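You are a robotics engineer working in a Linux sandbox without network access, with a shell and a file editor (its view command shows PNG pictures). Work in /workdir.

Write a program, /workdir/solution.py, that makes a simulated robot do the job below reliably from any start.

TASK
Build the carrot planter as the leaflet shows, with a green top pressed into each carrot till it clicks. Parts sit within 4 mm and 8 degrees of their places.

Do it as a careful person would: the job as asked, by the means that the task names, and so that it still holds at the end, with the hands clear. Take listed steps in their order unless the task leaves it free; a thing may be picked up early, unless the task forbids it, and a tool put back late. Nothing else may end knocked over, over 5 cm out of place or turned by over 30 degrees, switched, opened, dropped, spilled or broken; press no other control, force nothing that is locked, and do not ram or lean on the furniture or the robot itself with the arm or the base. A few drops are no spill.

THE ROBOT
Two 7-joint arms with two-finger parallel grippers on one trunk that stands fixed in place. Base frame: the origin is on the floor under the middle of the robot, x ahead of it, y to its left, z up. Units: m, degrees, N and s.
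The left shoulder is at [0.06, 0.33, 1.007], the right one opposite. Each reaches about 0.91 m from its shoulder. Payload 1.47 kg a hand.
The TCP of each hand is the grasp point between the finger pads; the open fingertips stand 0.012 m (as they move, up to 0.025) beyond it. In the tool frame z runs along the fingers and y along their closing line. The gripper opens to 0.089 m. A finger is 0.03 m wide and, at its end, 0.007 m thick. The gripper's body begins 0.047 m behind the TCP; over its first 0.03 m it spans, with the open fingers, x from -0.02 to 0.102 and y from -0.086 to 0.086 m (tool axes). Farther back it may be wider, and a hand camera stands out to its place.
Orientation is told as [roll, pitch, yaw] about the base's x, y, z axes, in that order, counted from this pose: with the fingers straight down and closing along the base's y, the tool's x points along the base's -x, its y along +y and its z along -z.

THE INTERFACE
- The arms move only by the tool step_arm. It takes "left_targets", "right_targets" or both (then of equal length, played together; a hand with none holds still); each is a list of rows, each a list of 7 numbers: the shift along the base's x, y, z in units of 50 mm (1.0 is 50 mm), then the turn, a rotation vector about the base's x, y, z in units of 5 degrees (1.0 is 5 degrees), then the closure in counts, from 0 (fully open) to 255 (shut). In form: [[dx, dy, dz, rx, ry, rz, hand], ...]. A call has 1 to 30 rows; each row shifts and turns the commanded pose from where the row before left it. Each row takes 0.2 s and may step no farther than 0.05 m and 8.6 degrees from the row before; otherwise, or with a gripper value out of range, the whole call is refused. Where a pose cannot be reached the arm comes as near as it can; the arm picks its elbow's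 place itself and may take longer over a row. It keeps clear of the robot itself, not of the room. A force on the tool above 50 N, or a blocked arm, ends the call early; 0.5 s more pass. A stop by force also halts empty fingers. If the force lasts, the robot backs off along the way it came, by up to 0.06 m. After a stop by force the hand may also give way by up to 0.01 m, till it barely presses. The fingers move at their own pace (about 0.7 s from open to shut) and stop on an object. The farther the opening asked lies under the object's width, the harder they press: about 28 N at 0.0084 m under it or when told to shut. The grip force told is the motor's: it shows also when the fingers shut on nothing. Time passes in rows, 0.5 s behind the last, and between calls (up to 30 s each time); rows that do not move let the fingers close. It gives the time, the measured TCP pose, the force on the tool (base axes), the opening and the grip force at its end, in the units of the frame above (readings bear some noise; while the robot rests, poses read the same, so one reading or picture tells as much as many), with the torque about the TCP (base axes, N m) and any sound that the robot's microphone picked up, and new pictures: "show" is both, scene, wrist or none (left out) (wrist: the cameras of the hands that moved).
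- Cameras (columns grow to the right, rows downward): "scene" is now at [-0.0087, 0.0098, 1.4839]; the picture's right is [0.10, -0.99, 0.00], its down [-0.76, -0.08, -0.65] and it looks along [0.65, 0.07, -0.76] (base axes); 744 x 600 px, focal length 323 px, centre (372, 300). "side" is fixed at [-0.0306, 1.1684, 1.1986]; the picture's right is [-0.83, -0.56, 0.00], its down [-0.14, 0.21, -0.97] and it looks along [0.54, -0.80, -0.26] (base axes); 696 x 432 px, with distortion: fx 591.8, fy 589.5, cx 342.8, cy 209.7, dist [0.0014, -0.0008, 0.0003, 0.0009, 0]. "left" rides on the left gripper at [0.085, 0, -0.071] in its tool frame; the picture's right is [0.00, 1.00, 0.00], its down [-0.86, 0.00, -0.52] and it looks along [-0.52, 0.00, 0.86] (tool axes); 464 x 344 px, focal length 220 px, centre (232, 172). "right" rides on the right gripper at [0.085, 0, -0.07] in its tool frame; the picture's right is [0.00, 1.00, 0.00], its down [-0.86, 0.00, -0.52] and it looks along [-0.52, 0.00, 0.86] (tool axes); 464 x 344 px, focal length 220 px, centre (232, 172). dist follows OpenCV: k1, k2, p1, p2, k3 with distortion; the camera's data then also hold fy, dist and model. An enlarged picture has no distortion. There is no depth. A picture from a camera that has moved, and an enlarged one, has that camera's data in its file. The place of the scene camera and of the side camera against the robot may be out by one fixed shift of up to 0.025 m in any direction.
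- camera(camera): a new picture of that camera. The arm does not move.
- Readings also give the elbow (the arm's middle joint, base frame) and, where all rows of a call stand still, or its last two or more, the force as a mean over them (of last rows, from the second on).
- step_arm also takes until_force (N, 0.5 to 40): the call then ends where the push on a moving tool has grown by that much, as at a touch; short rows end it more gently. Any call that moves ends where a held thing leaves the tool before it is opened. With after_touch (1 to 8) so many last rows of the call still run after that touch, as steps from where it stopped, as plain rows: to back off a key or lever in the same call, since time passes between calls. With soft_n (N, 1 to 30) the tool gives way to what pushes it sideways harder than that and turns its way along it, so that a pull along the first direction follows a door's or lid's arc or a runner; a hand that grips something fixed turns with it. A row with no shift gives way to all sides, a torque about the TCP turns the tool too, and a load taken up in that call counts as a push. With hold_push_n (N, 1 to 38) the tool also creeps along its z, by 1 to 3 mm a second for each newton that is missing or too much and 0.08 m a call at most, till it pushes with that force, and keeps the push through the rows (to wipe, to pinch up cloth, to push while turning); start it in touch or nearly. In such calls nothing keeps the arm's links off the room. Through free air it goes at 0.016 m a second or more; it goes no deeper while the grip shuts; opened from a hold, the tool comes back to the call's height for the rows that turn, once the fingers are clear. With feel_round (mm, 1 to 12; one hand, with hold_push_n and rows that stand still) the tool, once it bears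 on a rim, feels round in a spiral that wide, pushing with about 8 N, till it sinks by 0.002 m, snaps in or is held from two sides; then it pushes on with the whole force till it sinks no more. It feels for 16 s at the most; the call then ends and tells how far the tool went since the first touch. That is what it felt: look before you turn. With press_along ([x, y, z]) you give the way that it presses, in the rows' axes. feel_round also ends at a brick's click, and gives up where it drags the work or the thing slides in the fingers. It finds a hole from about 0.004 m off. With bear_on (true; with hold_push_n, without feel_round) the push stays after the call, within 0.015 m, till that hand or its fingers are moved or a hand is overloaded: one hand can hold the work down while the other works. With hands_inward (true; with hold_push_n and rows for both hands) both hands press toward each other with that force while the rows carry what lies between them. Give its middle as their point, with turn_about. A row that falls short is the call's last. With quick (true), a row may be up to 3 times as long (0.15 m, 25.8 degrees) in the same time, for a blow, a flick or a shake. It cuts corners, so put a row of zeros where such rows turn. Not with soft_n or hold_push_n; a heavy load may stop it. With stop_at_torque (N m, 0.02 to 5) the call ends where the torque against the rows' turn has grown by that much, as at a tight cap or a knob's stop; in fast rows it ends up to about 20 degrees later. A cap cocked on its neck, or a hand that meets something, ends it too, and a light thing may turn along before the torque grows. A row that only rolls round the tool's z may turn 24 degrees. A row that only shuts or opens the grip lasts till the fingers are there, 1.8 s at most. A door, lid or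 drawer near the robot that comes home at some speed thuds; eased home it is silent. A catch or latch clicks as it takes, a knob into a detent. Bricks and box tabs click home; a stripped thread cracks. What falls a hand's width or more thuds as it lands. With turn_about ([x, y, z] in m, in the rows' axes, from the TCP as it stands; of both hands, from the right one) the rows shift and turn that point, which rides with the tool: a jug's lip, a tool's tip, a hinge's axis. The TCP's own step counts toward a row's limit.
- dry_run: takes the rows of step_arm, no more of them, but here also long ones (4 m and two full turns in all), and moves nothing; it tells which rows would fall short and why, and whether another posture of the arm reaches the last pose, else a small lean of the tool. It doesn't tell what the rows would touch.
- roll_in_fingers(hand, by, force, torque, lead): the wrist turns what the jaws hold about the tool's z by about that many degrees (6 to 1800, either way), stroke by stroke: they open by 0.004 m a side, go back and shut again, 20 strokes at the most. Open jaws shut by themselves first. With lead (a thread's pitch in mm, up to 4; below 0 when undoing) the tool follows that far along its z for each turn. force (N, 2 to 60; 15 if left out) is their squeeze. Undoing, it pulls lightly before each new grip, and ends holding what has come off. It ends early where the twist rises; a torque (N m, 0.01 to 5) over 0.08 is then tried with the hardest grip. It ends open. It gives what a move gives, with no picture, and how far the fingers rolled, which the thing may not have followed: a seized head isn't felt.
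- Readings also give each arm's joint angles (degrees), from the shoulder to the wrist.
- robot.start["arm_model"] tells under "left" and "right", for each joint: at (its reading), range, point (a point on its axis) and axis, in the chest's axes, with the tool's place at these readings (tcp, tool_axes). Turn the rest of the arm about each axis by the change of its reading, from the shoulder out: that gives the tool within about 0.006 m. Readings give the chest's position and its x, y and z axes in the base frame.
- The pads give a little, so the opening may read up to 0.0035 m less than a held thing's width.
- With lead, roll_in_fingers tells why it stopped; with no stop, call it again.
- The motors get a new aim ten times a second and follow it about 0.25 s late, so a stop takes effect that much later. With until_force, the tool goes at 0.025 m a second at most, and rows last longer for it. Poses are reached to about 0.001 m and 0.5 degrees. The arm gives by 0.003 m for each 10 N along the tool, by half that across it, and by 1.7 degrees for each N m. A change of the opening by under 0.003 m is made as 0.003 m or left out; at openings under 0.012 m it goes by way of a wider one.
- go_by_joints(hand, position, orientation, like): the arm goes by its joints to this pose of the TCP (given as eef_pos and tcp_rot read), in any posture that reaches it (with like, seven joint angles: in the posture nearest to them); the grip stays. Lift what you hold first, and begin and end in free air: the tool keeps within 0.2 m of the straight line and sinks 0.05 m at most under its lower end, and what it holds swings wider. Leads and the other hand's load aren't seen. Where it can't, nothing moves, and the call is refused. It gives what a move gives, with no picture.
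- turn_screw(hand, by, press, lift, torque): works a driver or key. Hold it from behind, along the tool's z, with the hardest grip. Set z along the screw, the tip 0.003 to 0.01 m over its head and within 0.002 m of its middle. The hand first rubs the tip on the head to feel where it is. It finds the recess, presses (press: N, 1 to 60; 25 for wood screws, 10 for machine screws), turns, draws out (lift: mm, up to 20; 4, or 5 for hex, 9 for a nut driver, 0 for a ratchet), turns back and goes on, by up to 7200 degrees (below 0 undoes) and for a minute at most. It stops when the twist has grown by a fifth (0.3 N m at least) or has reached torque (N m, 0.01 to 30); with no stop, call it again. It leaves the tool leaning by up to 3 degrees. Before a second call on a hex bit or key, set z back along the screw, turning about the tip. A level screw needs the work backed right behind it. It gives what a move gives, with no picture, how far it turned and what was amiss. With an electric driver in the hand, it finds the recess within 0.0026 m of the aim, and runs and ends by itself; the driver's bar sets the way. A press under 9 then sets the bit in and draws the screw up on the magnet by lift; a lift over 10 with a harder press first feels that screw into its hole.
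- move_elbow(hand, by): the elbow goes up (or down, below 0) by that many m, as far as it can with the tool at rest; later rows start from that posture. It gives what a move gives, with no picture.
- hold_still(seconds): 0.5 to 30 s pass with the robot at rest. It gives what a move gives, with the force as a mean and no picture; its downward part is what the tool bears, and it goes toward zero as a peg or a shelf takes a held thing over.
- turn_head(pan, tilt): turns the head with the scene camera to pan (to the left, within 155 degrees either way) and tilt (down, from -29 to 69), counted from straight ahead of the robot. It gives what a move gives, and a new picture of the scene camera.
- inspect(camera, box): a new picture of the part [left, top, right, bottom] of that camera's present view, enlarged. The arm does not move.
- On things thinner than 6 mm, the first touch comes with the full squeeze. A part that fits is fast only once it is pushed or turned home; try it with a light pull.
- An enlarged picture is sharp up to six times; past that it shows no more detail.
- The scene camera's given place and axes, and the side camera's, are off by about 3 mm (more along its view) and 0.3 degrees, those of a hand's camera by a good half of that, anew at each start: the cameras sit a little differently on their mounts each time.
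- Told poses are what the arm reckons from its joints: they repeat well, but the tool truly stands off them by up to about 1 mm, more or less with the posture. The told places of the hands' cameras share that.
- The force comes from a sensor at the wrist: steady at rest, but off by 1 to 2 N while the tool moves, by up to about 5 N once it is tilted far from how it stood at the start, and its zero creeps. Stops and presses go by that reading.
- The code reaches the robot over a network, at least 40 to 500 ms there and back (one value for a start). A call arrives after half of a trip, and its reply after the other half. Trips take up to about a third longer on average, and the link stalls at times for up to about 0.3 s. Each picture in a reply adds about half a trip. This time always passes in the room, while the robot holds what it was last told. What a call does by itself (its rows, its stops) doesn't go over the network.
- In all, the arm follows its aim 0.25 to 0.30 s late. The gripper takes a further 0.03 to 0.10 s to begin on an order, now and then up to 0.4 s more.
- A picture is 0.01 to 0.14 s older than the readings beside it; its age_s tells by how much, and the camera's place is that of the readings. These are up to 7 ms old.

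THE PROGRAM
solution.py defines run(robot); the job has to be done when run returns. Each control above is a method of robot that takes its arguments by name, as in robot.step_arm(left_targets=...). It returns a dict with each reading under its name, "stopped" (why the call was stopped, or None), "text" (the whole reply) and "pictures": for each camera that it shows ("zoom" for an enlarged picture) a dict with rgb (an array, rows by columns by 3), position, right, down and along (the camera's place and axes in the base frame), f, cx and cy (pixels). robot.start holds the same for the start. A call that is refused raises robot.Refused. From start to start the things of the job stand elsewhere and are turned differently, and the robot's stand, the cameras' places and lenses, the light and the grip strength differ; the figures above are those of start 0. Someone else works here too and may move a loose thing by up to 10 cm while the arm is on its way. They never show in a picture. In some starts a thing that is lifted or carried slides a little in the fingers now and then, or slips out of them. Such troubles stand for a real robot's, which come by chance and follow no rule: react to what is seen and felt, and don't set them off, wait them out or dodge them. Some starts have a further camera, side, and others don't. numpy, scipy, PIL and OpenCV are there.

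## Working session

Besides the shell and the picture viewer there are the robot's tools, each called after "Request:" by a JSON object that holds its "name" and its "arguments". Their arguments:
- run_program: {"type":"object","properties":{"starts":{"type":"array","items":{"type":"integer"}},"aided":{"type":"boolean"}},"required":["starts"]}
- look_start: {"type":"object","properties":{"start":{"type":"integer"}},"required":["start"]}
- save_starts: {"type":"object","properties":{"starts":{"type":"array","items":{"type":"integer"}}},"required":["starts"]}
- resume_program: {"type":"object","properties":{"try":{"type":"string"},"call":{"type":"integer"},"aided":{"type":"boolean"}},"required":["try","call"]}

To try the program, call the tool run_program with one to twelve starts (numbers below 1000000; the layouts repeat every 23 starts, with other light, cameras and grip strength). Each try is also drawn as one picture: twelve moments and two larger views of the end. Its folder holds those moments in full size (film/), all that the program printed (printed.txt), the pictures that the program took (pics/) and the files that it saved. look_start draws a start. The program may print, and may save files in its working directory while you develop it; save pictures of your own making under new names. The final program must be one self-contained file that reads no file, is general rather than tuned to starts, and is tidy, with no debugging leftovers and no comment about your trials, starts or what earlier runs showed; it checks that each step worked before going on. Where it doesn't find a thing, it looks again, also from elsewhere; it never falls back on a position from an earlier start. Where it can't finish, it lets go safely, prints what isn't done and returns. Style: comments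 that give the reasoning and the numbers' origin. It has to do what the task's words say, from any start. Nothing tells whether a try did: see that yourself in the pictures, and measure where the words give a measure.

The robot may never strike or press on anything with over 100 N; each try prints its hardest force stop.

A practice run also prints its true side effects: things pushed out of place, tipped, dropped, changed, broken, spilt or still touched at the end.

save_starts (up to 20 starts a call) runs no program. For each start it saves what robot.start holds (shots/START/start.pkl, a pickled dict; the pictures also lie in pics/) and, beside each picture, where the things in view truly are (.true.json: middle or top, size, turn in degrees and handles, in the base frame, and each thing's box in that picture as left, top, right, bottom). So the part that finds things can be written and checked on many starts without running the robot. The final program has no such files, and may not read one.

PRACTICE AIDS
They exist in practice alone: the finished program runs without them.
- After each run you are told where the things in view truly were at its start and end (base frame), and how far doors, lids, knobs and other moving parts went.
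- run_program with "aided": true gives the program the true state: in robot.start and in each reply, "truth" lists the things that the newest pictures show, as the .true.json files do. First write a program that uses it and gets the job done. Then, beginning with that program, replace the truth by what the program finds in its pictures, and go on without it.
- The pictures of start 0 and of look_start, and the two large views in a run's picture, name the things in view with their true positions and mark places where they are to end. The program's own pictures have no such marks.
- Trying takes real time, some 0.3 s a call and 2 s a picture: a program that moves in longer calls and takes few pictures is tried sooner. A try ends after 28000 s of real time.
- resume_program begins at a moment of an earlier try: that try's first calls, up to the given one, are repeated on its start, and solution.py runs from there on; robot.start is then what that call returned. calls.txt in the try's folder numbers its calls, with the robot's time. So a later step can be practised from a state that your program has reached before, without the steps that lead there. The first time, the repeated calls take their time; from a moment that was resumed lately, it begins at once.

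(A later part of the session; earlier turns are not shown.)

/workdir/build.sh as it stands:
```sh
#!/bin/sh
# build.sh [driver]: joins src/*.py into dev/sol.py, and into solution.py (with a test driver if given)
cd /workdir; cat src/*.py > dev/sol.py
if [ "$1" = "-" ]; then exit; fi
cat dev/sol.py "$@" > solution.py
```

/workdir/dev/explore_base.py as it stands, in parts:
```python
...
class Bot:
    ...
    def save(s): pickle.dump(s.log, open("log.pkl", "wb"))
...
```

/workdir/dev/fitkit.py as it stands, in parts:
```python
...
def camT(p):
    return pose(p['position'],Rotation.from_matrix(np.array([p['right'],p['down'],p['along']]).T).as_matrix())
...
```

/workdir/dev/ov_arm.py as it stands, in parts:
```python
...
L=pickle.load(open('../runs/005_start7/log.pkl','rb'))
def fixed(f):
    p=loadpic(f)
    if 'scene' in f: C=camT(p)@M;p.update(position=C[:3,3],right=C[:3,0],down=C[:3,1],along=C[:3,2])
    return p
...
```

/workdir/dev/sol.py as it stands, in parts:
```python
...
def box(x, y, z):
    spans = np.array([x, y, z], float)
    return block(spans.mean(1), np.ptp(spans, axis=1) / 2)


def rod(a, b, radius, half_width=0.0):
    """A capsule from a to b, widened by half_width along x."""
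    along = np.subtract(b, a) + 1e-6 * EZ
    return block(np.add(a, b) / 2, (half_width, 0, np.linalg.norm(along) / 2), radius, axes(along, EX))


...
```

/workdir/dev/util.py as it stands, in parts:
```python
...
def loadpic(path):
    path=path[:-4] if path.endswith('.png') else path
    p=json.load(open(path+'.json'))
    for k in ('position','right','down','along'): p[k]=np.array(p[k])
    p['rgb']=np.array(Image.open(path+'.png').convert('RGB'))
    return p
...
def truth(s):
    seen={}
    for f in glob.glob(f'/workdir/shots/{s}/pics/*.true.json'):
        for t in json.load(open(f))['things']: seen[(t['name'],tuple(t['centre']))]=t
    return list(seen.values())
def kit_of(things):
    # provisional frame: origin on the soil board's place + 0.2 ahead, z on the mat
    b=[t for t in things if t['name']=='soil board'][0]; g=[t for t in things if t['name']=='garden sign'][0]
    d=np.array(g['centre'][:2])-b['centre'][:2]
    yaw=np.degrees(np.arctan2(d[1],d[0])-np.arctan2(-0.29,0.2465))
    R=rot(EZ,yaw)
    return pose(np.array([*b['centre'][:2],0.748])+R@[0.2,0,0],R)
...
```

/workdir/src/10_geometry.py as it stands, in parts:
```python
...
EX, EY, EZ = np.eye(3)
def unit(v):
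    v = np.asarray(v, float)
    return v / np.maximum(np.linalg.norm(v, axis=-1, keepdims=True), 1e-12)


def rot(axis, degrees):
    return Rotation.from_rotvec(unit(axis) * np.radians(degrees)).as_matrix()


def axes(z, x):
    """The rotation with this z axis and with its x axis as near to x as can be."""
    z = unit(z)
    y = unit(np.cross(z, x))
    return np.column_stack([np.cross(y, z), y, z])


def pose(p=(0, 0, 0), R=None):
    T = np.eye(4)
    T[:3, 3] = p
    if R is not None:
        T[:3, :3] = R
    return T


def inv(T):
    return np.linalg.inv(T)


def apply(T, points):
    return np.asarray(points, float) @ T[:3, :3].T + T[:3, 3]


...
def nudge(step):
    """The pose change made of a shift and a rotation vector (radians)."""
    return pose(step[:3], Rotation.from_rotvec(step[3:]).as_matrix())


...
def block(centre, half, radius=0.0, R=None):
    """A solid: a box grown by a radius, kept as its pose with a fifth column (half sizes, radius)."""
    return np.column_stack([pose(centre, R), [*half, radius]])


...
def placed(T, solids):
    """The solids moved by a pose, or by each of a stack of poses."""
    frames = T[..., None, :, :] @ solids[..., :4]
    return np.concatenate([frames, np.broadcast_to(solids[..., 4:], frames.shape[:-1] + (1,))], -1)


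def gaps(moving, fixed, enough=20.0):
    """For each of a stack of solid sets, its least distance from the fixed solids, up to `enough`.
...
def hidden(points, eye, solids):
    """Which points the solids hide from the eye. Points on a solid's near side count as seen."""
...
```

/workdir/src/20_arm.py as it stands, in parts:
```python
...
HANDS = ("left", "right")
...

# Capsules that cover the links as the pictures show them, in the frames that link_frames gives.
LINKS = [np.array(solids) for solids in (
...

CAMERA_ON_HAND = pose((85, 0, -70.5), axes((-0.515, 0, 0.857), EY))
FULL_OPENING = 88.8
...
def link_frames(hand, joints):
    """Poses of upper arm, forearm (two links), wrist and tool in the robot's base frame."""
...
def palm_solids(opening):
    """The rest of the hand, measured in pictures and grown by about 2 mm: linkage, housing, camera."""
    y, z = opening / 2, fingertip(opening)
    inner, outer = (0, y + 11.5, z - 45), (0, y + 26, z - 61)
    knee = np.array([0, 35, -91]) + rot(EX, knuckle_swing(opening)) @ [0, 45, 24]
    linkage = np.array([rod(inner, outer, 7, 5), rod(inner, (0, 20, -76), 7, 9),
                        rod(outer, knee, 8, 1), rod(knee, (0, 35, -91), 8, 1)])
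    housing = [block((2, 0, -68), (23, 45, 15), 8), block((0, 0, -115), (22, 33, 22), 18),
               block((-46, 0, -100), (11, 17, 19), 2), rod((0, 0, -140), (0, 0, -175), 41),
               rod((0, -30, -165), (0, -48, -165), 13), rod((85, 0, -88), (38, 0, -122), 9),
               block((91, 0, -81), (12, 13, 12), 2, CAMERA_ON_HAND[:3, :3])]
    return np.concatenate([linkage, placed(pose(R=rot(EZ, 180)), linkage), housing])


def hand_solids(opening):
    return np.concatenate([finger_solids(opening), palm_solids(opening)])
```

View /workdir/pics/m1.png

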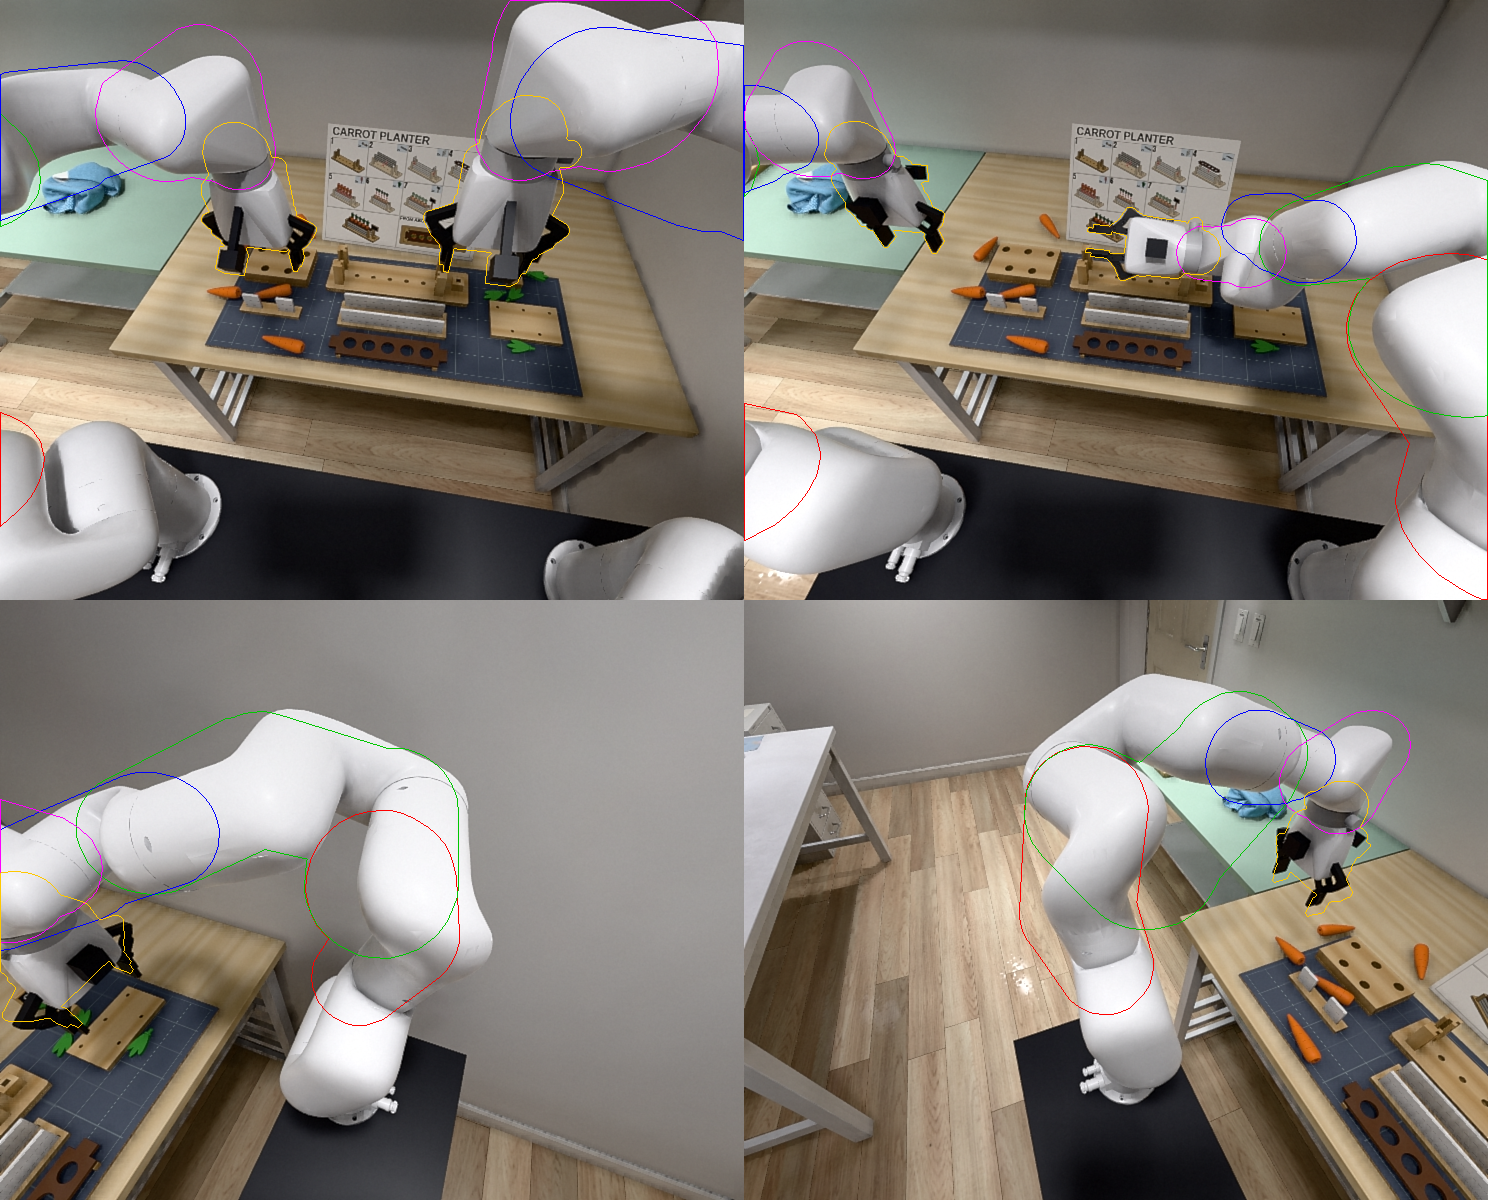

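```bash
cd /workdir; python3 - <<'EOF'
s=open('src/20_arm.py').read()
a=s.index('# Capsules that cover'); b=s.index('CAMERA_ON_HAND =')
s=s[:a]+'''# Capsules (two ends, radius) that cover the right arm's links as pictures show them, in the frames that
# link_frames gives. The left arm is its mirror image.
CAPSULES = [
    [((0, 0, 90), (0, 0, 190), 56), ((0, 10, 190), (20, 50, 245), 50), ((20, 50, 245), (52, 45, 293), 52)],
    [((0, 0, 0), (0, -50, 0), 54), ((0, -58, 0), (-77, -58, 60), 42), ((-77, -35, 75), (-77, 0, 130), 48)],
    [((0, 0, -220), (0, 0, -130), 45), ((0, -10, -130), (0, -45, -70), 44), ((0, -45, -70), (0, -45, 0), 44)],
    [((0, 0, 0), (-76, 0, -10), 46), ((-76, 0, -10), (-76, 0, 60), 44), ((0, 0, 0), (-60, 0, 40), 42)]]
LINKS = {hand: [np.array([rod(np.multiply(a, (1, side, 1)), np.multiply(b, (1, side, 1)), r) for a, b, r in link])
                for link in CAPSULES] for hand, side in (("left", -1), ("right", 1))}

'''+s[b:]
s=s.replace("rod((0, -30, -165), (0, -48, -165), 13)","rod((0, 45, -165), (0, -45, -165), 13)")
open('src/20_arm.py','w').write(s)
s=open('dev/ov_arm.py').read()
s=s.replace("LINKS+[","LINKS[h]+[").replace("p.update(position=C[:3,3],","p.update(position=p['position']+SH,").replace("def fixed","p0=loadpic('../runs/005_start7/pics/000_scene');SH=(camT(p0)@M)[:3,3]-p0['position']\ndef fixed")
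s+='''
for q,y in (([50.8, -23.0, -17.3, 116.9, -6.7, 85.2, -144.4],117),([82.0, -41.2, -41.9, 114.9, 16.1, 55.0, -153.6],27)):
    S=placed(link_frames('right',np.array(q))[1],LINKS['right'][1]); print('wall at',-1000+gaps(S,box((-999,999),(-2000,-1000),(0,3000))[None],900)-y)
'''
open('dev/ov_arm.py','w').write(s)
EOF
./build.sh -; cd dev; python3 ov_arm.py; python3 -c "
from PIL import Image
Image.open('../pics/m1.png').resize((1116,900)).save('../pics/m1.png')"
```

```text
wall at -604.6084492458975
wall at -607.9411237909957
```

View /workdir/pics/m1.png

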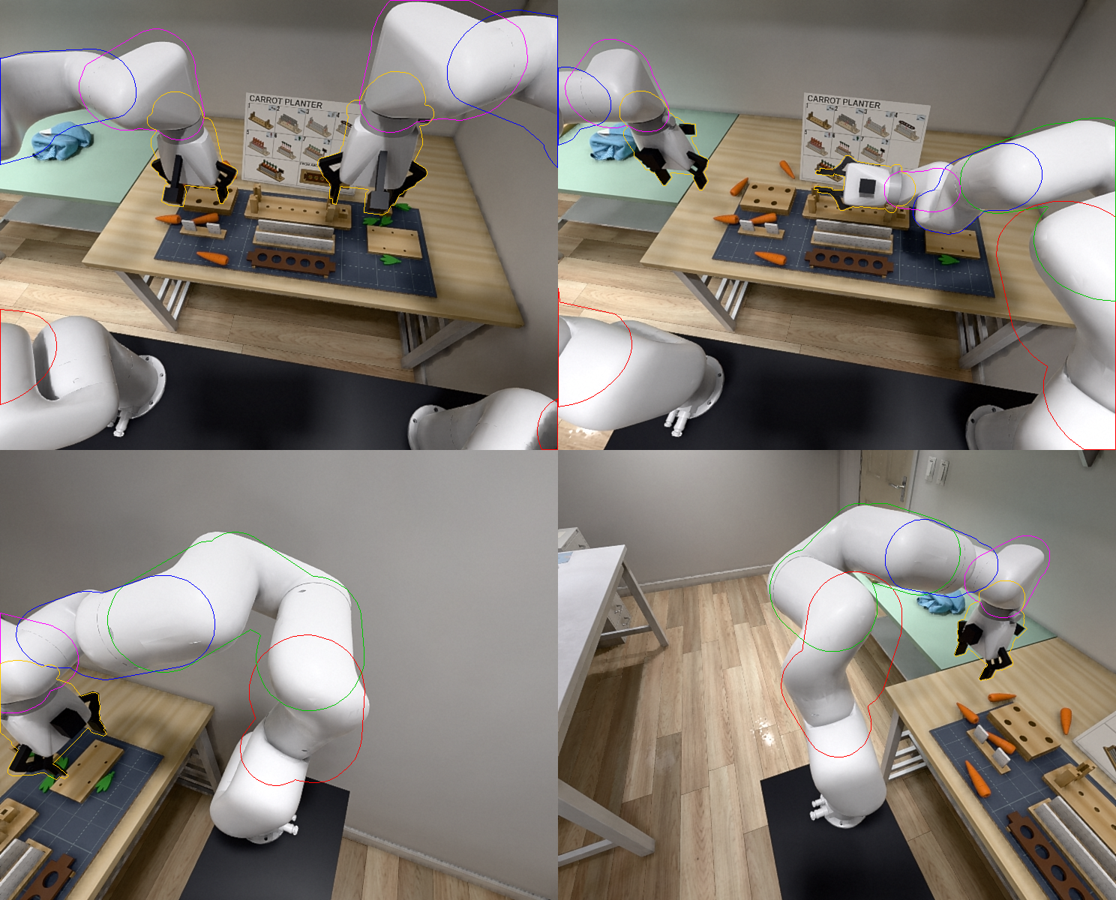

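```bash
cd /workdir; sed -i 's/((0, -45, -70), (0, -45, 0), 44)/((0, -45, -70), (0, -52, 3), 46)/' src/20_arm.py; sed -i '/^from scipy.spatial import ConvexHull/d' src/10_geometry.py
cat > src/30_models.py <<'EOF'
# ----------------------------------------------------------------------------------------------------------
# The kit and its parts. All sizes were measured in enlarged pictures taken from several sides.
# ----------------------------------------------------------------------------------------------------------

def rectangle(x, y, half_x, half_y, z):
    return np.array([(x + a * half_x, y + b * half_y, z) for a, b in ((-1, -1), (1, -1), (1, 1), (-1, 1))], float)


def circle(x, y, radius, z, corners=20):
    a = np.arange(corners) * 2 * np.pi / corners
    return np.column_stack([x + radius * np.cos(a), y + radius * np.sin(a), np.full(corners, z)])


def turned(profile):
    """Corners of a convex lathe shape, from its (z, radius) pairs."""
    return np.vstack([circle(0, 0, radius, z, 32) for z, radius in profile])


def slab(outline, half_x):
    """Corners of a flat convex piece, from its (y, z) outline."""
    return np.array([(x, y, z) for y, z in outline for x in (-half_x, half_x)], float)


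def corners(solid):
    return apply(solid[:, :4], np.array(list(itertools.product((-1, 1), repeat=3))) * solid[:3, 4])


class Shape:
    """A thing as solids (to keep clear of), convex pieces (its outline) and closed lines on its faces."""

    def __init__(self, solids, pieces, lines):
        self.solids, self.pieces = np.array(solids), pieces
        marks = []
        for line, facing in lines:
            for a, b in zip(line, np.roll(line, -1, 0)):
                length = np.linalg.norm(b - a)
                count = max(1, int(length / (2.5 if length < 40 else 7)))
                marks += [(a + (b - a) * (i + 0.5) / count, unit(b - a), facing) for i in range(count)]
        self.marks = np.array(marks, float).reshape(-1, 3, 3)


TABLE_Z, BASE_Z, POST_Z, SOCKET_Z, RACK_Z = -8.0, 16.0, 82.0, 40.0, 10.0
MIDDLE_Y, SOCKET_Y = 20.0, -147.0
HOLE_YS = 42.0 * np.arange(-2, 3)
TABLE = box((-295, 560), (-625, 625), (-70, TABLE_Z))
MAT = box((-245, 85), (-410, 410), (-30, 0))
# Fixed blocks as (x, y, half x, half y, top): the base, its socket for the sign, the racks of the side and end
# panels, the sign's stand, and the two blocks with spare holes for tops and carrots.
BLOCKS = [(0, 0, 50, 175, BASE_Z), (0, SOCKET_Y, 13.9, 13.9, SOCKET_Z), (-115, 0, 34.7, 125.3, RACK_Z),
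          (-130, 290, 15.7, 72.2, RACK_Z), (45, -290, 17.7, 17.7, 22), (-77.5, -305, 50.4, 77.9, 12),
          (7.5, 305, 55, 82.4, 32)]
# The leaflet leans back by 30 degrees on a prop and is turned a little toward the robot's left.
LEAFLET = pose((120, 20, TABLE_Z), rot(EZ, -5.5))


def kit_shape():
    solids = [TABLE, MAT] + [box((x - a, x + a), (y - b, y + b), (-20, z)) for x, y, a, b, z in BLOCKS]
    lines = [rectangle(*sizes) for sizes in BLOCKS + [(-80, 0, 165, 410, 0), (0, SOCKET_Y, 5.6, 5.6, SOCKET_Z)]]
    lines += [circle(0, MIDDLE_Y + y, 6.05, BASE_Z) for y in HOLE_YS]
    for (x, y, _, _, z), radius in zip(BLOCKS[-2:], (3.9, 10.55)):
        lines += [circle(x + 32.5 * (-1) ** i, y + 30 * i, radius, z) for i in range(-2, 3)]
    post = [(15, 112), (22.35, 112), (22.35, 117.1), (29.65, 117.1), (29.65, 112), (37, 112), (37, 134), (15, 134),
            (15, 126.65), (20.05, 126.65), (20.05, 119.35), (15, 119.35)]
    for a, b in itertools.product((-1, 1), repeat=2):
        solids.append(block((26 * a, MIDDLE_Y + 123 * b, POST_Z / 2), (11, 11, POST_Z / 2)))
        lines.append(np.array([(a * x, MIDDLE_Y + b * y, POST_Z) for x, y in post]))
    solids += [box((-232, -172), (y - 5, y + 5), (0, 12)) for y in (-105, 105)]
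    leaning = pose(R=rot(EY, 29.5))
    solids += [*placed(LEAFLET @ leaning, box((-3, 10), (-218, 218), (0, 312))[None]),
               *placed(LEAFLET, box((0, 185), (-218, 218), (-5, 4))[None]),
               *placed(LEAFLET, box((90, 185), (-150, 150), (0, 150))[None])]
    return Shape(solids, [], [(line, EZ) for line in lines])


KIT = kit_shape()
# The table stands in a corner, with a second table on its left.
ROOM = np.array([box((-2000, 1000), (-900, -606), (-800, 2000)), box((540, 900), (-900, 2000), (-800, 2000)),
                 box((-80, 560), (625, 2000), (-70, 10)), box((-80, 560), (800, 2000), (0, 120))])


def ramp(value, low, high):
    return np.clip((value - low) / (high - low), 0, 1)


def orange(r, g, b):
    """Shaded wood is nearly as saturated as a carrot, but yellower."""
    return ramp(g / r, 0.68, 0.60) * ramp(b / r, 0.30, 0.18) * ramp(r, 45, 75)


def green(r, g, b):
    return ramp(g / (np.maximum(r, b) + 3), 1.2, 1.5)


def white(r, g, b):
    return ramp(np.minimum(r, b) / np.maximum(r, b), 0.76, 0.86) * ramp(g, 70, 100)


def brown(r, g, b):
    return ramp(g / r, 0.80, 0.72) * ramp((g - b) / np.maximum(r - b, 1), 0.5, 0.4) * ramp(r, 190, 160)


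def black(r, g, b):
    return ramp(np.maximum(r, b), 55, 35)


class Kind(Shape):
    """A sort of part. Its frame is the kit's when it is built in, with the origin at the middle of its foot.

    `same` are the turns about its middle that leave it looking the same, `rests` the ways it may lie about.
    """

    def __init__(self, name, colour, solids, pieces, lines, same, rests):
        super().__init__(solids, pieces, lines)
        self.name, self.colour = name, colour
        self.corners = np.vstack(pieces)
        self.middle = EZ * self.corners[:, 2].max() / 2
        self.radius = np.linalg.norm(self.corners - self.middle, axis=1).max()
        self.same = [pose(self.middle - R @ self.middle, R) for R in [np.eye(3)] + same]
        yaws = np.arange(0, 360, 4 if self.radius > 100 else 10)
        self.rests = [rot(EZ, yaw) @ R for R in rests for yaw in yaws]

    def at(self, middle, R):
        return pose(middle - R @ self.middle, R)


def panel_kind(name, half, rests):
    """A white board, 6 by 54 mm in section, whose edges are chamfered by 1.5 mm at the top and the foot."""
    rims = [rectangle(0, 0, 3 - cut, half - cut, z) for cut, z in ((1.2, 0), (0, 1.5), (0, 52.5), (1.2, 54))]
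    faces = [(np.array([(3 * x, y, z) for y, z in ((-half, 1.5), (half, 1.5), (half, 52.5), (-half, 52.5))]), x * EX)
             for x in (-1, 1)]
    return Kind(name, white, [box((-3, 3), (-half, half), (0, 54))], [np.vstack(rims)], faces, HALF_TURNS, rests)


def soil_kind():
    solids = [box((-29, 29), (-111.1, 111.1), (0, 8)), box((-14, 14), (-129, 129), (0, 8))]
    side = np.array([(14, -129), (14, -111.1), (29, -111.1), (29, 111.1), (14, 111.1), (14, 129)])
    lines = [(line, facing) for z, facing in ((0, -EZ), (8, EZ))
             for line in [np.column_stack([np.vstack([side, -side]), np.full(12, z)])]
             + [circle(0, y, 14.75, z, 24) for y in HOLE_YS]]
    return Kind("soil board", brown, solids, [corners(s) for s in solids], lines, HALF_TURNS, [UPRIGHT, FLAT])


def carrot_kind():
    heights, radii = np.transpose(CARROT_PROFILE)
    solids = [block(z * EZ, (0, 0, 2), np.interp(z, heights, radii)) for z in (5, 13, 22, 32, 43, 55, 68, 82)]
    solids.append(block(93 * EZ, (4.5, 4.5, 0), 7))
    crown = [(circle(0, 0, radius, 100), EZ) for radius in (3.8, radii[-1])]
    return Kind("carrot", orange, solids, [turned(CARROT_PROFILE)], crown, [], [rot(EY, 85), UPRIGHT, rot(EY, 180)])


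def top_kind():
    side = np.array([(0, 13), (5.3, 13), (9.2, 20), (13.2, 30), (15.4, 39), (16, 45), (15.3, 49), (13.6, 50.6),
                     (11.5, 49.7), (8.5, 46.3), (5.4, 41.5), (0, 28)])
    middle = np.array([(5.3, 13), (5.4, 41.5), (4.3, 50), (2.7, 56), (1.2, 59.3), (0, 60)])
    leaves = [side, side * (-1, 1), np.vstack([middle, middle * (-1, 1)])]
    pieces = [turned([(0, 2.6), (1, 3.5), (10, 3.5)]), turned([(10, 7), (13, 7)])] + [slab(leaf, 4) for leaf in leaves]
    solids = [rod(3.5 * EZ, 10 * EZ, 3.5), block(11.5 * EZ, (5, 5, 0), 1.8), box((-4, 4), (-4.5, 4.5), (13, 60))]
    solids += [block((0, 7.6 * y, 32.5), (2, 2.6, 16.5), 2, rot(EX, -17 * y)) for y in (-1, 1)]
    return Kind("top", green, solids, pieces, [], HALF_TURNS[2:], [rot(EY, 93), UPRIGHT, rot(EX, 74)])


def sign_kind():
    solids = [box((-5, 5), (-5, 5), (0, 86)), box((-4, 4), (-36, 36), (85, 127))]
    faces = [(np.array([(4.2 * x, y, z) for y, z in ((-33, 88), (33, 88), (33, 124), (-33, 124))]), x * EX)
             for x in (-1, 1)]
    return Kind("sign", black, solids, [corners(s) for s in solids], faces, [], [FLAT, FLAT.T, UPRIGHT])


HALF_TURNS = [rot(axis, 180) for axis in np.eye(3)]
UPRIGHT, FLAT = np.eye(3), rot(EY, 90)
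CARROT_PROFILE = [(0, 1.8), (2, 2.9), (10, 5.2), (20, 7.6), (30, 9.4), (40, 10.8), (50, 12), (60, 12.9), (70, 13.6),
                  (80, 14.2), (88, 14.4), (94, 13.6), (98, 11.8), (100, 10)]
SIDE_PANEL = panel_kind("side panel", 116, [UPRIGHT, FLAT])
END_PANEL = panel_kind("end panel", 19.4, [UPRIGHT, FLAT, rot(EX, 30), rot(EX, 60), rot(EX, 90)])
SOIL, CARROT, TOP, SIGN = soil_kind(), carrot_kind(), top_kind(), sign_kind()


EOF
cat > src/40_vision.py <<'EOF'
# ----------------------------------------------------------------------------------------------------------
# Seeing: shapes are laid over the edges in the pictures
# ----------------------------------------------------------------------------------------------------------

def spread(shift, degrees):
    """Covariance of a pose correction, from its standard deviations."""
    return np.diag(np.concatenate([np.ones(3) * shift, np.ones(3) * np.radians(degrees)]) ** 2)


class View:
    """A picture with its camera's pose (x right, y down, z ahead) and the robot's solids at that time."""

    def __init__(self, picture, T, robot_solids):
        self.rgb = cv2.GaussianBlur(np.asarray(picture["rgb"], np.float32), (0, 0), 0.8) + 1
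        self.f, self.centre = picture["f"], np.array([picture["cx"], picture["cy"]])
        self.size = np.array(self.rgb.shape[1::-1])
        self.T, self.robot_solids = T, robot_solids

    @property
    def eye(self):
        return self.T[:3, 3]

    def project(self, points):
        """Pixels of the points, and how many pixels a millimetre makes at each."""
        local = (points - self.eye) @ self.T[:3, :3]
        scale = self.f / np.maximum(local[..., 2], 1.0)
        return self.centre + local[..., :2] * scale[..., None], scale

    def at_height(self, pixels, z):
        rays = ((pixels - self.centre) / self.f) @ self.T[:3, :2].T + self.T[:3, 2]
        return self.eye + rays * (np.asarray(z)[..., None] - self.eye[2]) / np.minimum(rays[..., 2:], -1e-3)

    def holds(self, pixels):
        return np.all((pixels > 4) & (pixels < self.size - 4), -1)

    def shows(self, points, solids):
        cover = np.concatenate([solids, self.robot_solids])
        return self.holds(self.project(points)[0]) & ~hidden(points, self.eye, cover)

    def sample(self, grid):
        """Colours at a grid of pixel places, red first. Pixel centres lie at the halves."""
        colours = cv2.remap(self.rgb, (grid - 0.5).astype(np.float32), None, cv2.INTER_LINEAR,
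                            borderMode=cv2.BORDER_REPLICATE)
        return np.moveaxis(colours, -1, 0)


def outlines(view, shape, T):
    """For each convex piece, the corners on its outline and their pixels."""
    for piece in shape.pieces:
        points = apply(T, piece)
        pixels = view.project(points)[0]
        order = cv2.convexHull(pixels.astype(np.float32), returnPoints=False)[:, 0]
        yield points[order], pixels[order]


def expected_edges(view, shape, T, solids):
    """Points where the view should show an edge of the shape, the edges' normals, and which are outline."""
    marks = shape.marks @ T[:3, :3].T
    marks[:, 0] += T[:3, 3]
    marks = marks[np.sum(unit(view.eye - marks[:, 0]) * marks[:, 2], 1) > 0.2]
    points, tangents = [marks[:, 0]], [marks[:, 1]]
    loops = list(outlines(view, shape, T))
    for loop, pixels in loops:
        lengths = np.linalg.norm(np.roll(pixels, -1, 0) - pixels, axis=1) + 1e-9
        ends = np.cumsum(lengths)
        arc = np.arange(2, ends[-1], max(4, 1.2 * view.project(loop)[1].mean(), ends[-1] / 240))
        i = np.searchsorted(ends, arc)
        sides = (np.roll(loop, -1, 0) - loop)[i]
        along = loop[i] + sides * (1 - (ends[i] - arc) / lengths[i])[:, None]
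        outer, spots = np.ones(len(i), bool), view.project(along)[0]
        for _, other in loops:
            if other is not pixels:
                normals = unit((np.roll(other, -1, 0) - other)[:, ::-1] * (1, -1))
                outer &= (spots @ normals.T - np.sum(other * normals, 1)).max(1) > 1.5
        points.append(along[outer])
        tangents.append(unit(sides[outer]))
    points, tangents = np.vstack(points), np.vstack(tangents)
    seen = np.flatnonzero(view.shows(points, solids))
    seen = seen[::len(seen) // 700 + 1]
    direction = view.project(points[seen] + 0.1 * tangents[seen])[0] - view.project(points[seen])[0]
    return points[seen], unit(direction[:, ::-1] * (1, -1)), seen >= len(marks)


def found_edges(view, pixels, normals, reach, colour, coloured):
    """The strongest colour steps across each expected edge: their offsets in pixels and strengths (0 to 1).

    `coloured` tells, from 0 to 1, how far a step has to lead out of the given colour in order to count.
    """
    offsets = np.arange(-reach - 4, reach + 4.1, 0.5)
    grid = pixels[:, None] + offsets[:, None] * normals[:, None]
    sideways = (normals[:, ::-1] * (1, -1))[:, None]
    profile = sum(view.sample(grid + k * sideways) for k in (-1.5, 0, 1.5)) / 3
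    step = np.linalg.norm(np.roll(profile, -2, 2) - np.roll(profile, 2, 2), axis=0)
    grain = 3 + 1.5 * np.percentile(step, 30)
    before, after = np.roll(step, 1, 1), np.roll(step, -1, 1)
    strength = ((step >= before) & (step > after)) * np.maximum(0, 1 - grain / (step + 1e-6))
    if np.any(coloured):
        member = colour(*profile)
        inside = np.maximum(np.roll(member, 4, 1), np.roll(member, 8, 1))
        outside = np.minimum(np.roll(member, -4, 1), np.roll(member, -8, 1))
        strength *= 1 - coloured[:, None] * (1 - ramp(inside - outside, 0, 0.6))
    strength[:, np.abs(offsets) > reach] = 0
    exact = offsets + 0.25 * (before - after) / np.minimum(before - 2 * step + after, -1e-3)
    best = np.argsort(-strength, 1)[:, :int(3 + reach / 8)]
    return np.take_along_axis(exact, best, 1), np.take_along_axis(strength, best, 1)


def fit(shape, T, views, solids, prior, pivot=None, doubt=None, rounds=3):
    """Moves a shape from T until its edges lie on those in the views.

    `prior` is the covariance of the correction about `pivot`, and `doubt` how widely to search, if that is
    less. Since a neighbouring edge is easily taken for the right one, many first guesses are followed and
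    the one that explains the most edges wins. Returns the pose, its covariance, and the share of the
    expected edges that were found.
    """
    pivot = apply(T, shape.middle) if pivot is None else pivot
    doubt = prior if doubt is None else doubt
    stiffness, total, share, covariance = inv(prior), np.zeros(6), 0.0, prior
    # Orange and green stand out against everything; white is also the leaflet's colour.
    trust = {CARROT: 1.0, TOP: 1.0, SIDE_PANEL: 0.4, END_PANEL: 0.4}.get(shape, 0.0)
    for _ in range(rounds):
        slopes, offsets, strengths, noise = [], [], [], []
        for view in views:
            points, normals, outline = expected_edges(view, shape, T, solids)
            if len(points) < 6:
                continue
            pixels, scale = view.project(points)
            depthwise = -np.sum(normals * (pixels - view.centre), 1) / view.f
            shift = scale[:, None] * np.column_stack([normals, depthwise]) @ view.T[:3, :3].T
            slope = np.hstack([shift, np.cross(points - pivot, shift)])
            reach = int(np.clip(4 + 3 * np.sqrt(np.sum(slope @ doubt * slope, 1)).mean(), 5, 72))
            offset, strength = found_edges(view, pixels, normals, reach, trust and shape.colour, trust * outline)
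            padding = ((0, 0), (0, 12 - offset.shape[1]))
            slopes.append(slope)
            offsets.append(np.pad(offset, padding))
            strengths.append(np.pad(strength, padding))
            noise.append(np.hypot(0.7, 0.2 * scale))
        if not slopes:
            return T, covariance, 0.0
        slope, offset, strength, noise = map(np.concatenate, (slopes, offsets, strengths, noise))
        used = max(1, np.count_nonzero(strength.any(0)))
        offset, strength = offset[:, :used], strength[:, :used]
        play = np.sqrt(np.sum(slope @ doubt * slope, 1))
        count = int(np.clip(8 * np.mean(play / noise), 4, 80))
        steps = np.random.default_rng(0).normal(size=(count, 6)) @ np.linalg.cholesky(doubt).T
        steps[0] = 0
        for narrowing in (0.7, 0.5, 0.35, 0.25, 0.15, 0.08, 0.03, 0, 0):
            width = np.hypot(narrowing * play, noise)
            miss = offset - (steps @ slope.T)[..., None]
            match = strength / (1 + (miss / width[:, None]) ** 2 / 3) ** 2
            nearest = match.argmax(2)[..., None]
            miss, match = (np.take_along_axis(a, nearest, 2)[..., 0] for a in (miss, match))
            # Neighbouring points err together, so each counts for a third of a measurement.
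            weight = match / width ** 2 / 3
            normal = (slope.T * weight[:, None]) @ slope + stiffness
            pull = (weight * miss) @ slope - (total + steps) @ stiffness
            steps += np.linalg.solve(normal, pull[..., None])[..., 0]
        best = np.argmax(match.sum(1) - 0.5 * np.sum((total + steps) @ stiffness * (total + steps), 1))
        T = pose(pivot) @ nudge(steps[best]) @ pose(-pivot) @ T
        pivot, total = pivot + steps[best, :3], total + steps[best]
        covariance, share = inv(normal[best]), np.mean(match[best] > 0.2)
        doubt = doubt / (25 if share > 0.6 else 3) + covariance
    return T, covariance, share


class Calibration:
    """Where the robot stands in the kit's frame and how its cameras sit, as one Kalman filter.

    The starting errors are the stated ones: up to 25 mm for the scene camera, about 2 mm for the hands'.
    """
    CAMERAS = ("scene",) + HANDS

    def __init__(self):
        self.base = inv(pose((650, 60, 748)))
        self.mounts = {camera: np.eye(4) for camera in self.CAMERAS}
        sizes = [spread((200, 200, 3), (0.03, 0.03, 20)), spread(12, 0.4), spread(2, 0.2), spread(2, 0.2)]
        self.covariance = np.diag(np.concatenate([np.diag(size) for size in sizes]))

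    def camera_pose(self, camera, picture):
        told = pose(1000 * np.array(picture["position"]), axes(picture["along"], picture["right"]))
        return self.base @ told @ self.mounts[camera]

    def register(self, camera, view, solids, learn=False, guess=None):
        """Corrects the view's pose by the kit's edges in it; with `learn` the filter takes that in.

        `guess` is a rough pose of the kit as the view has it. Returns the share of the edges found.
        """
        effect = np.zeros((6, 24))
        effect[:, :6] = np.eye(6)
        effect[:3, 3:6] = np.cross(np.eye(3), view.eye).T
        i = 6 + 6 * self.CAMERAS.index(camera)
        effect[:, i:i + 6] = np.kron(np.eye(2), view.T[:3, :3])
        # An arm stands off its told pose by up to 1 mm, differently in each posture.
        prior = effect @ self.covariance @ effect.T + (spread(0.3, 0.03) if camera == "scene" else spread(0.5, 0.08))
        seen, covariance, share = fit(KIT, np.eye(4) if guess is None else guess, [view], solids, prior, view.eye,
                                      None if guess is None else spread(7, 0.6), 4 if learn else 2)
        if share > 0.5:
            corrected = inv(seen) @ view.T
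            change = np.concatenate([corrected[:3, 3] - view.eye, Rotation.from_matrix(seen[:3, :3].T).as_rotvec()])
            view.T = corrected
            if guess is not None:
                self.base = inv(guess) @ self.base
            elif learn:
                gain = self.covariance @ effect.T @ inv(prior)
                self.covariance = self.covariance - gain @ (prior - covariance) @ gain.T
                steps = (gain @ change).reshape(4, 6)
                self.base = nudge(steps[0]) @ self.base
                for name, step in zip(self.CAMERAS, steps[1:]):
                    self.mounts[name] = self.mounts[name] @ nudge(step)
        return share


def grid(xs, ys):
    return np.stack(np.meshgrid(xs, ys), -1)


def find_mat(view):
    """The kit's rough pose, from the pattern that the bluish mat makes among the wood; and how well it matched."""
    plane = np.pad(grid(np.arange(-600, 500, 4.0), np.arange(-900, 900, 4.0)), ((0, 0), (0, 0), (0, 1)))
    r, _, b = view.sample(view.project(plane)[0])
    bluish = np.clip(6 * (b - r) / (b + r + 10) + 0.3, -1, 1)
    bluish *= view.shows(plane.reshape(-1, 3), ROOM[:0]).reshape(bluish.shape)
    window, results = plane[90:-90, 55:-70], []
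    for yaw in range(-25, 26):
        local = window.reshape(-1, 3) @ rot(EZ, yaw)
        mat, table = (np.all(np.abs(local[:, :2] - s[:2, 3]) < s[:2, 4], 1) for s in (MAT, TABLE))
        mat[mat] = ~hidden(local[mat], view.eye @ rot(EZ, yaw), KIT.solids)
        pattern = (2.0 * mat - table).reshape(window.shape[:2])
        scores = cv2.matchTemplate(bluish.astype(np.float32), pattern.astype(np.float32), cv2.TM_CCORR_NORMED)
        row, column = np.unravel_index(scores.argmax(), scores.shape)
        results.append((pose(plane[row, column] - window[0, 0], rot(EZ, yaw)), scores.max()))
    return max(results, key=lambda result: result[1])


EOF
python3 - <<'EOF'
s=open('/workdir/src/40_vision.py').read()
s=s.replace('''learn=False, guess=None):
        """Corrects the view's pose by the kit's edges in it; with `learn` the filter takes that in.

        `guess` is a rough pose of the kit as the view has it. Returns the share of the edges found.
        """''','''learn=False, doubt=None):
        """Corrects the view's pose by the kit's edges in it and returns the share of them that was found.

        With `learn` the filter takes the correction in.
        """''')
s=s.replace('''fit(KIT, np.eye(4) if guess is None else guess, [view], solids, prior, view.eye,
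                                      None if guess is None else spread(7, 0.6), 4 if learn else 2)''','''fit(KIT, np.eye(4), [view], solids, prior, view.eye, doubt, 4 if learn else 2)''')
s=s.replace('''            if guess is not None:
                self.base = inv(guess) @ self.base
            elif learn:''','''            if learn:''')
open('/workdir/src/40_vision.py','w').write(s)
EOF
./build.sh -; cd dev; cat > du.py <<'EOF'
import pickle,glob,time,json,sys
from util import loadpic,montage,truth
from sol import *
np.set_printoptions(precision=2,suppress=True,linewidth=170)
def robot_solids(B,r):
    S=[]
    for h in HANDS:
        F=B@link_frames(h,np.array(r[h+'_joint angles']))
        S+=[placed(T,s) for T,s in zip(F,LINKS[h]+[hand_solids(r[h+'_opening']*1000)])]
    return np.concatenate(S)
def start_views(s):
    st=pickle.load(open(f'/workdir/shots/{s}/start.pkl','rb')); c=Calibration()
    mk=lambda n:View(st['pictures'][n],c.camera_pose(n,st['pictures'][n]),robot_solids(c.base,st))
    K,sc=find_mat(mk('scene')); c.base=inv(K)@c.base; V={};sh=[sc]
    for n in c.CAMERAS:
        V[n]=mk(n); sh.append(c.register(n,V[n],KIT.solids,True,spread(7,0.6) if n=='scene' else None))
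    return c,V,np.array(sh)
def overlay(view,items,solids=KIT.solids,s=1):
    im=cv2.resize(np.clip(view.rgb,0,255).astype(np.uint8),None,fx=s,fy=s,interpolation=cv2.INTER_CUBIC)
    for shape,T in items:
        for u,v in view.project(expected_edges(view,shape,T,solids)[0])[0]*s: im[int(v):int(v)+1+(s>1),int(u):int(u)+1+(s>1)]=(255,0,255) if shape is not KIT else (0,255,255)
    return im
EOF
python3 - <<'EOF'
from du import *
from util import kit_of
for s in range(8):
    t=time.time();c,V,sh=start_views(s);K=inv(c.base);K0=kit_of(truth(s))
    print(s,sh,K[:3,3],K[:3,3]-K0[:3,3]*1000-[2,0,0],round(np.degrees(K[1,0]-K0[1,0]),2),c.mounts['scene'][:3,3],round(time.time()-t,1))
EOF
```

```text
0 [0.58 0.86 0.87 0.95] [684.02 116.44 748.33] [-2.98 -0.36  0.33] -0.1 [14.67 -4.13  4.8 ] 2.6
1 [0.53 0.86 0.82 0.95] [683.69  -2.22 748.4 ] [-1.26 -0.52  0.4 ] -0.15 [13.7   9.45 -0.48] 2.8
2 [0.58 0.86 0.76 0.87] [715.37 131.41 747.33] [-0.33  0.44 -0.67] -0.04 [22.51 -2.76 10.41] 2.8
3 [0.73 0.86 0.86 0.9 ] [605.28  29.56 749.11] [0.24 0.19 1.11] -0.26 [ 12.55 -10.22  11.54] 2.8
4 [0.65 0.88 0.86 0.95] [694.55  57.73 748.76] [-0.55  1.63  0.76] 0.09 [ -4.34 -10.72   7.57] 2.7
5 [0.66 0.86 0.83 0.97] [654.26  60.75 748.23] [-0.98 -0.81  0.23] -0.02 [-10.68  -8.56  12.5 ] 2.7
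6 [0.68 0.88 0.9  0.88] [598.74  11.61 749.6 ] [-1.73  0.96  1.6 ] -0.08 [ 18.7    5.78 -11.05] 2.8
7 [0.64 0.87 0.84 0.65] [628.86  28.54 748.19] [0.86 1.34 0.19] 0.13 [19.48 -7.16 10.24] 2.8
```

Request:
{"name": "save_starts", "arguments": {"starts": [23,24,25,26,27,28,29,30,46,47,48,49,50,51,52,8,9,10,11,12]}}

```text
shots/23: start.pkl, pics/000_scene.true.json, pics/000_right.true.json, pics/000_left.true.json, pics/000_side.true.json
shots/24: start.pkl, pics/000_scene.true.json, pics/000_right.true.json, pics/000_left.true.json, pics/000_side.true.json
shots/25: start.pkl, pics/000_scene.true.json, pics/000_right.true.json, pics/000_left.true.json, pics/000_side.true.json
shots/26: start.pkl, pics/000_scene.true.json, pics/000_right.true.json, pics/000_left.true.json, pics/000_side.true.json
shots/27: start.pkl, pics/000_scene.true.json, pics/000_right.true.json, pics/000_left.true.json, pics/000_side.true.json
shots/28: start.pkl, pics/000_scene.true.json, pics/000_right.true.json, pics/000_left.true.json, pics/000_side.true.json
shots/29: start.pkl, pics/000_scene.true.json, pics/000_right.true.json, pics/000_left.true.json, pics/000_side.true.json
shots/30: start.pkl, pics/000_scene.true.json, pics/000_right.true.json, pics/000_left.true.json, pics/000_side.true.json
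shots/46: start.pkl, pics/000_scene.true.json, pics/000_right.true.json, pics/000_left.true.json, pics/000_side.true.json
shots/47: start.pkl, pics/000_scene.true.json, pics/000_right.true.json, pics/000_left.true.json, pics/000_side.true.json
shots/48: start.pkl, pics/000_scene.true.json, pics/000_right.true.json, pics/000_left.true.json, pics/000_side.true.json
shots/49: start.pkl, pics/000_scene.true.json, pics/000_right.true.json, pics/000_left.true.json, pics/000_side.true.json
shots/50: start.pkl, pics/000_scene.true.json, pics/000_right.true.json, pics/000_left.true.json, pics/000_side.true.json
shots/51: start.pkl, pics/000_scene.true.json, pics/000_right.true.json, pics/000_left.true.json, pics/000_side.true.json
shots/52: start.pkl, pics/000_scene.true.json, pics/000_right.true.json, pics/000_left.true.json, pics/000_side.true.json
shots/8: start.pkl, pics/000_scene.true.json, pics/000_right.true.json, pics/000_left.true.json, pics/000_side.true.json
shots/9: start.pkl, pics/000_scene.true.json, pics/000_right.true.json, pics/000_left.true.json, pics/000_side.true.json
shots/10: start.pkl, pics/000_scene.true.json, pics/000_right.true.json, pics/000_left.true.json, pics/000_side.true.json
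shots/11: start.pkl, pics/000_scene.true.json, pics/000_right.true.json, pics/000_left.true.json, pics/000_side.true.json
shots/12: start.pkl, pics/000_scene.true.json, pics/000_right.true.json, pics/000_left.true.json, pics/000_side.true.json
```

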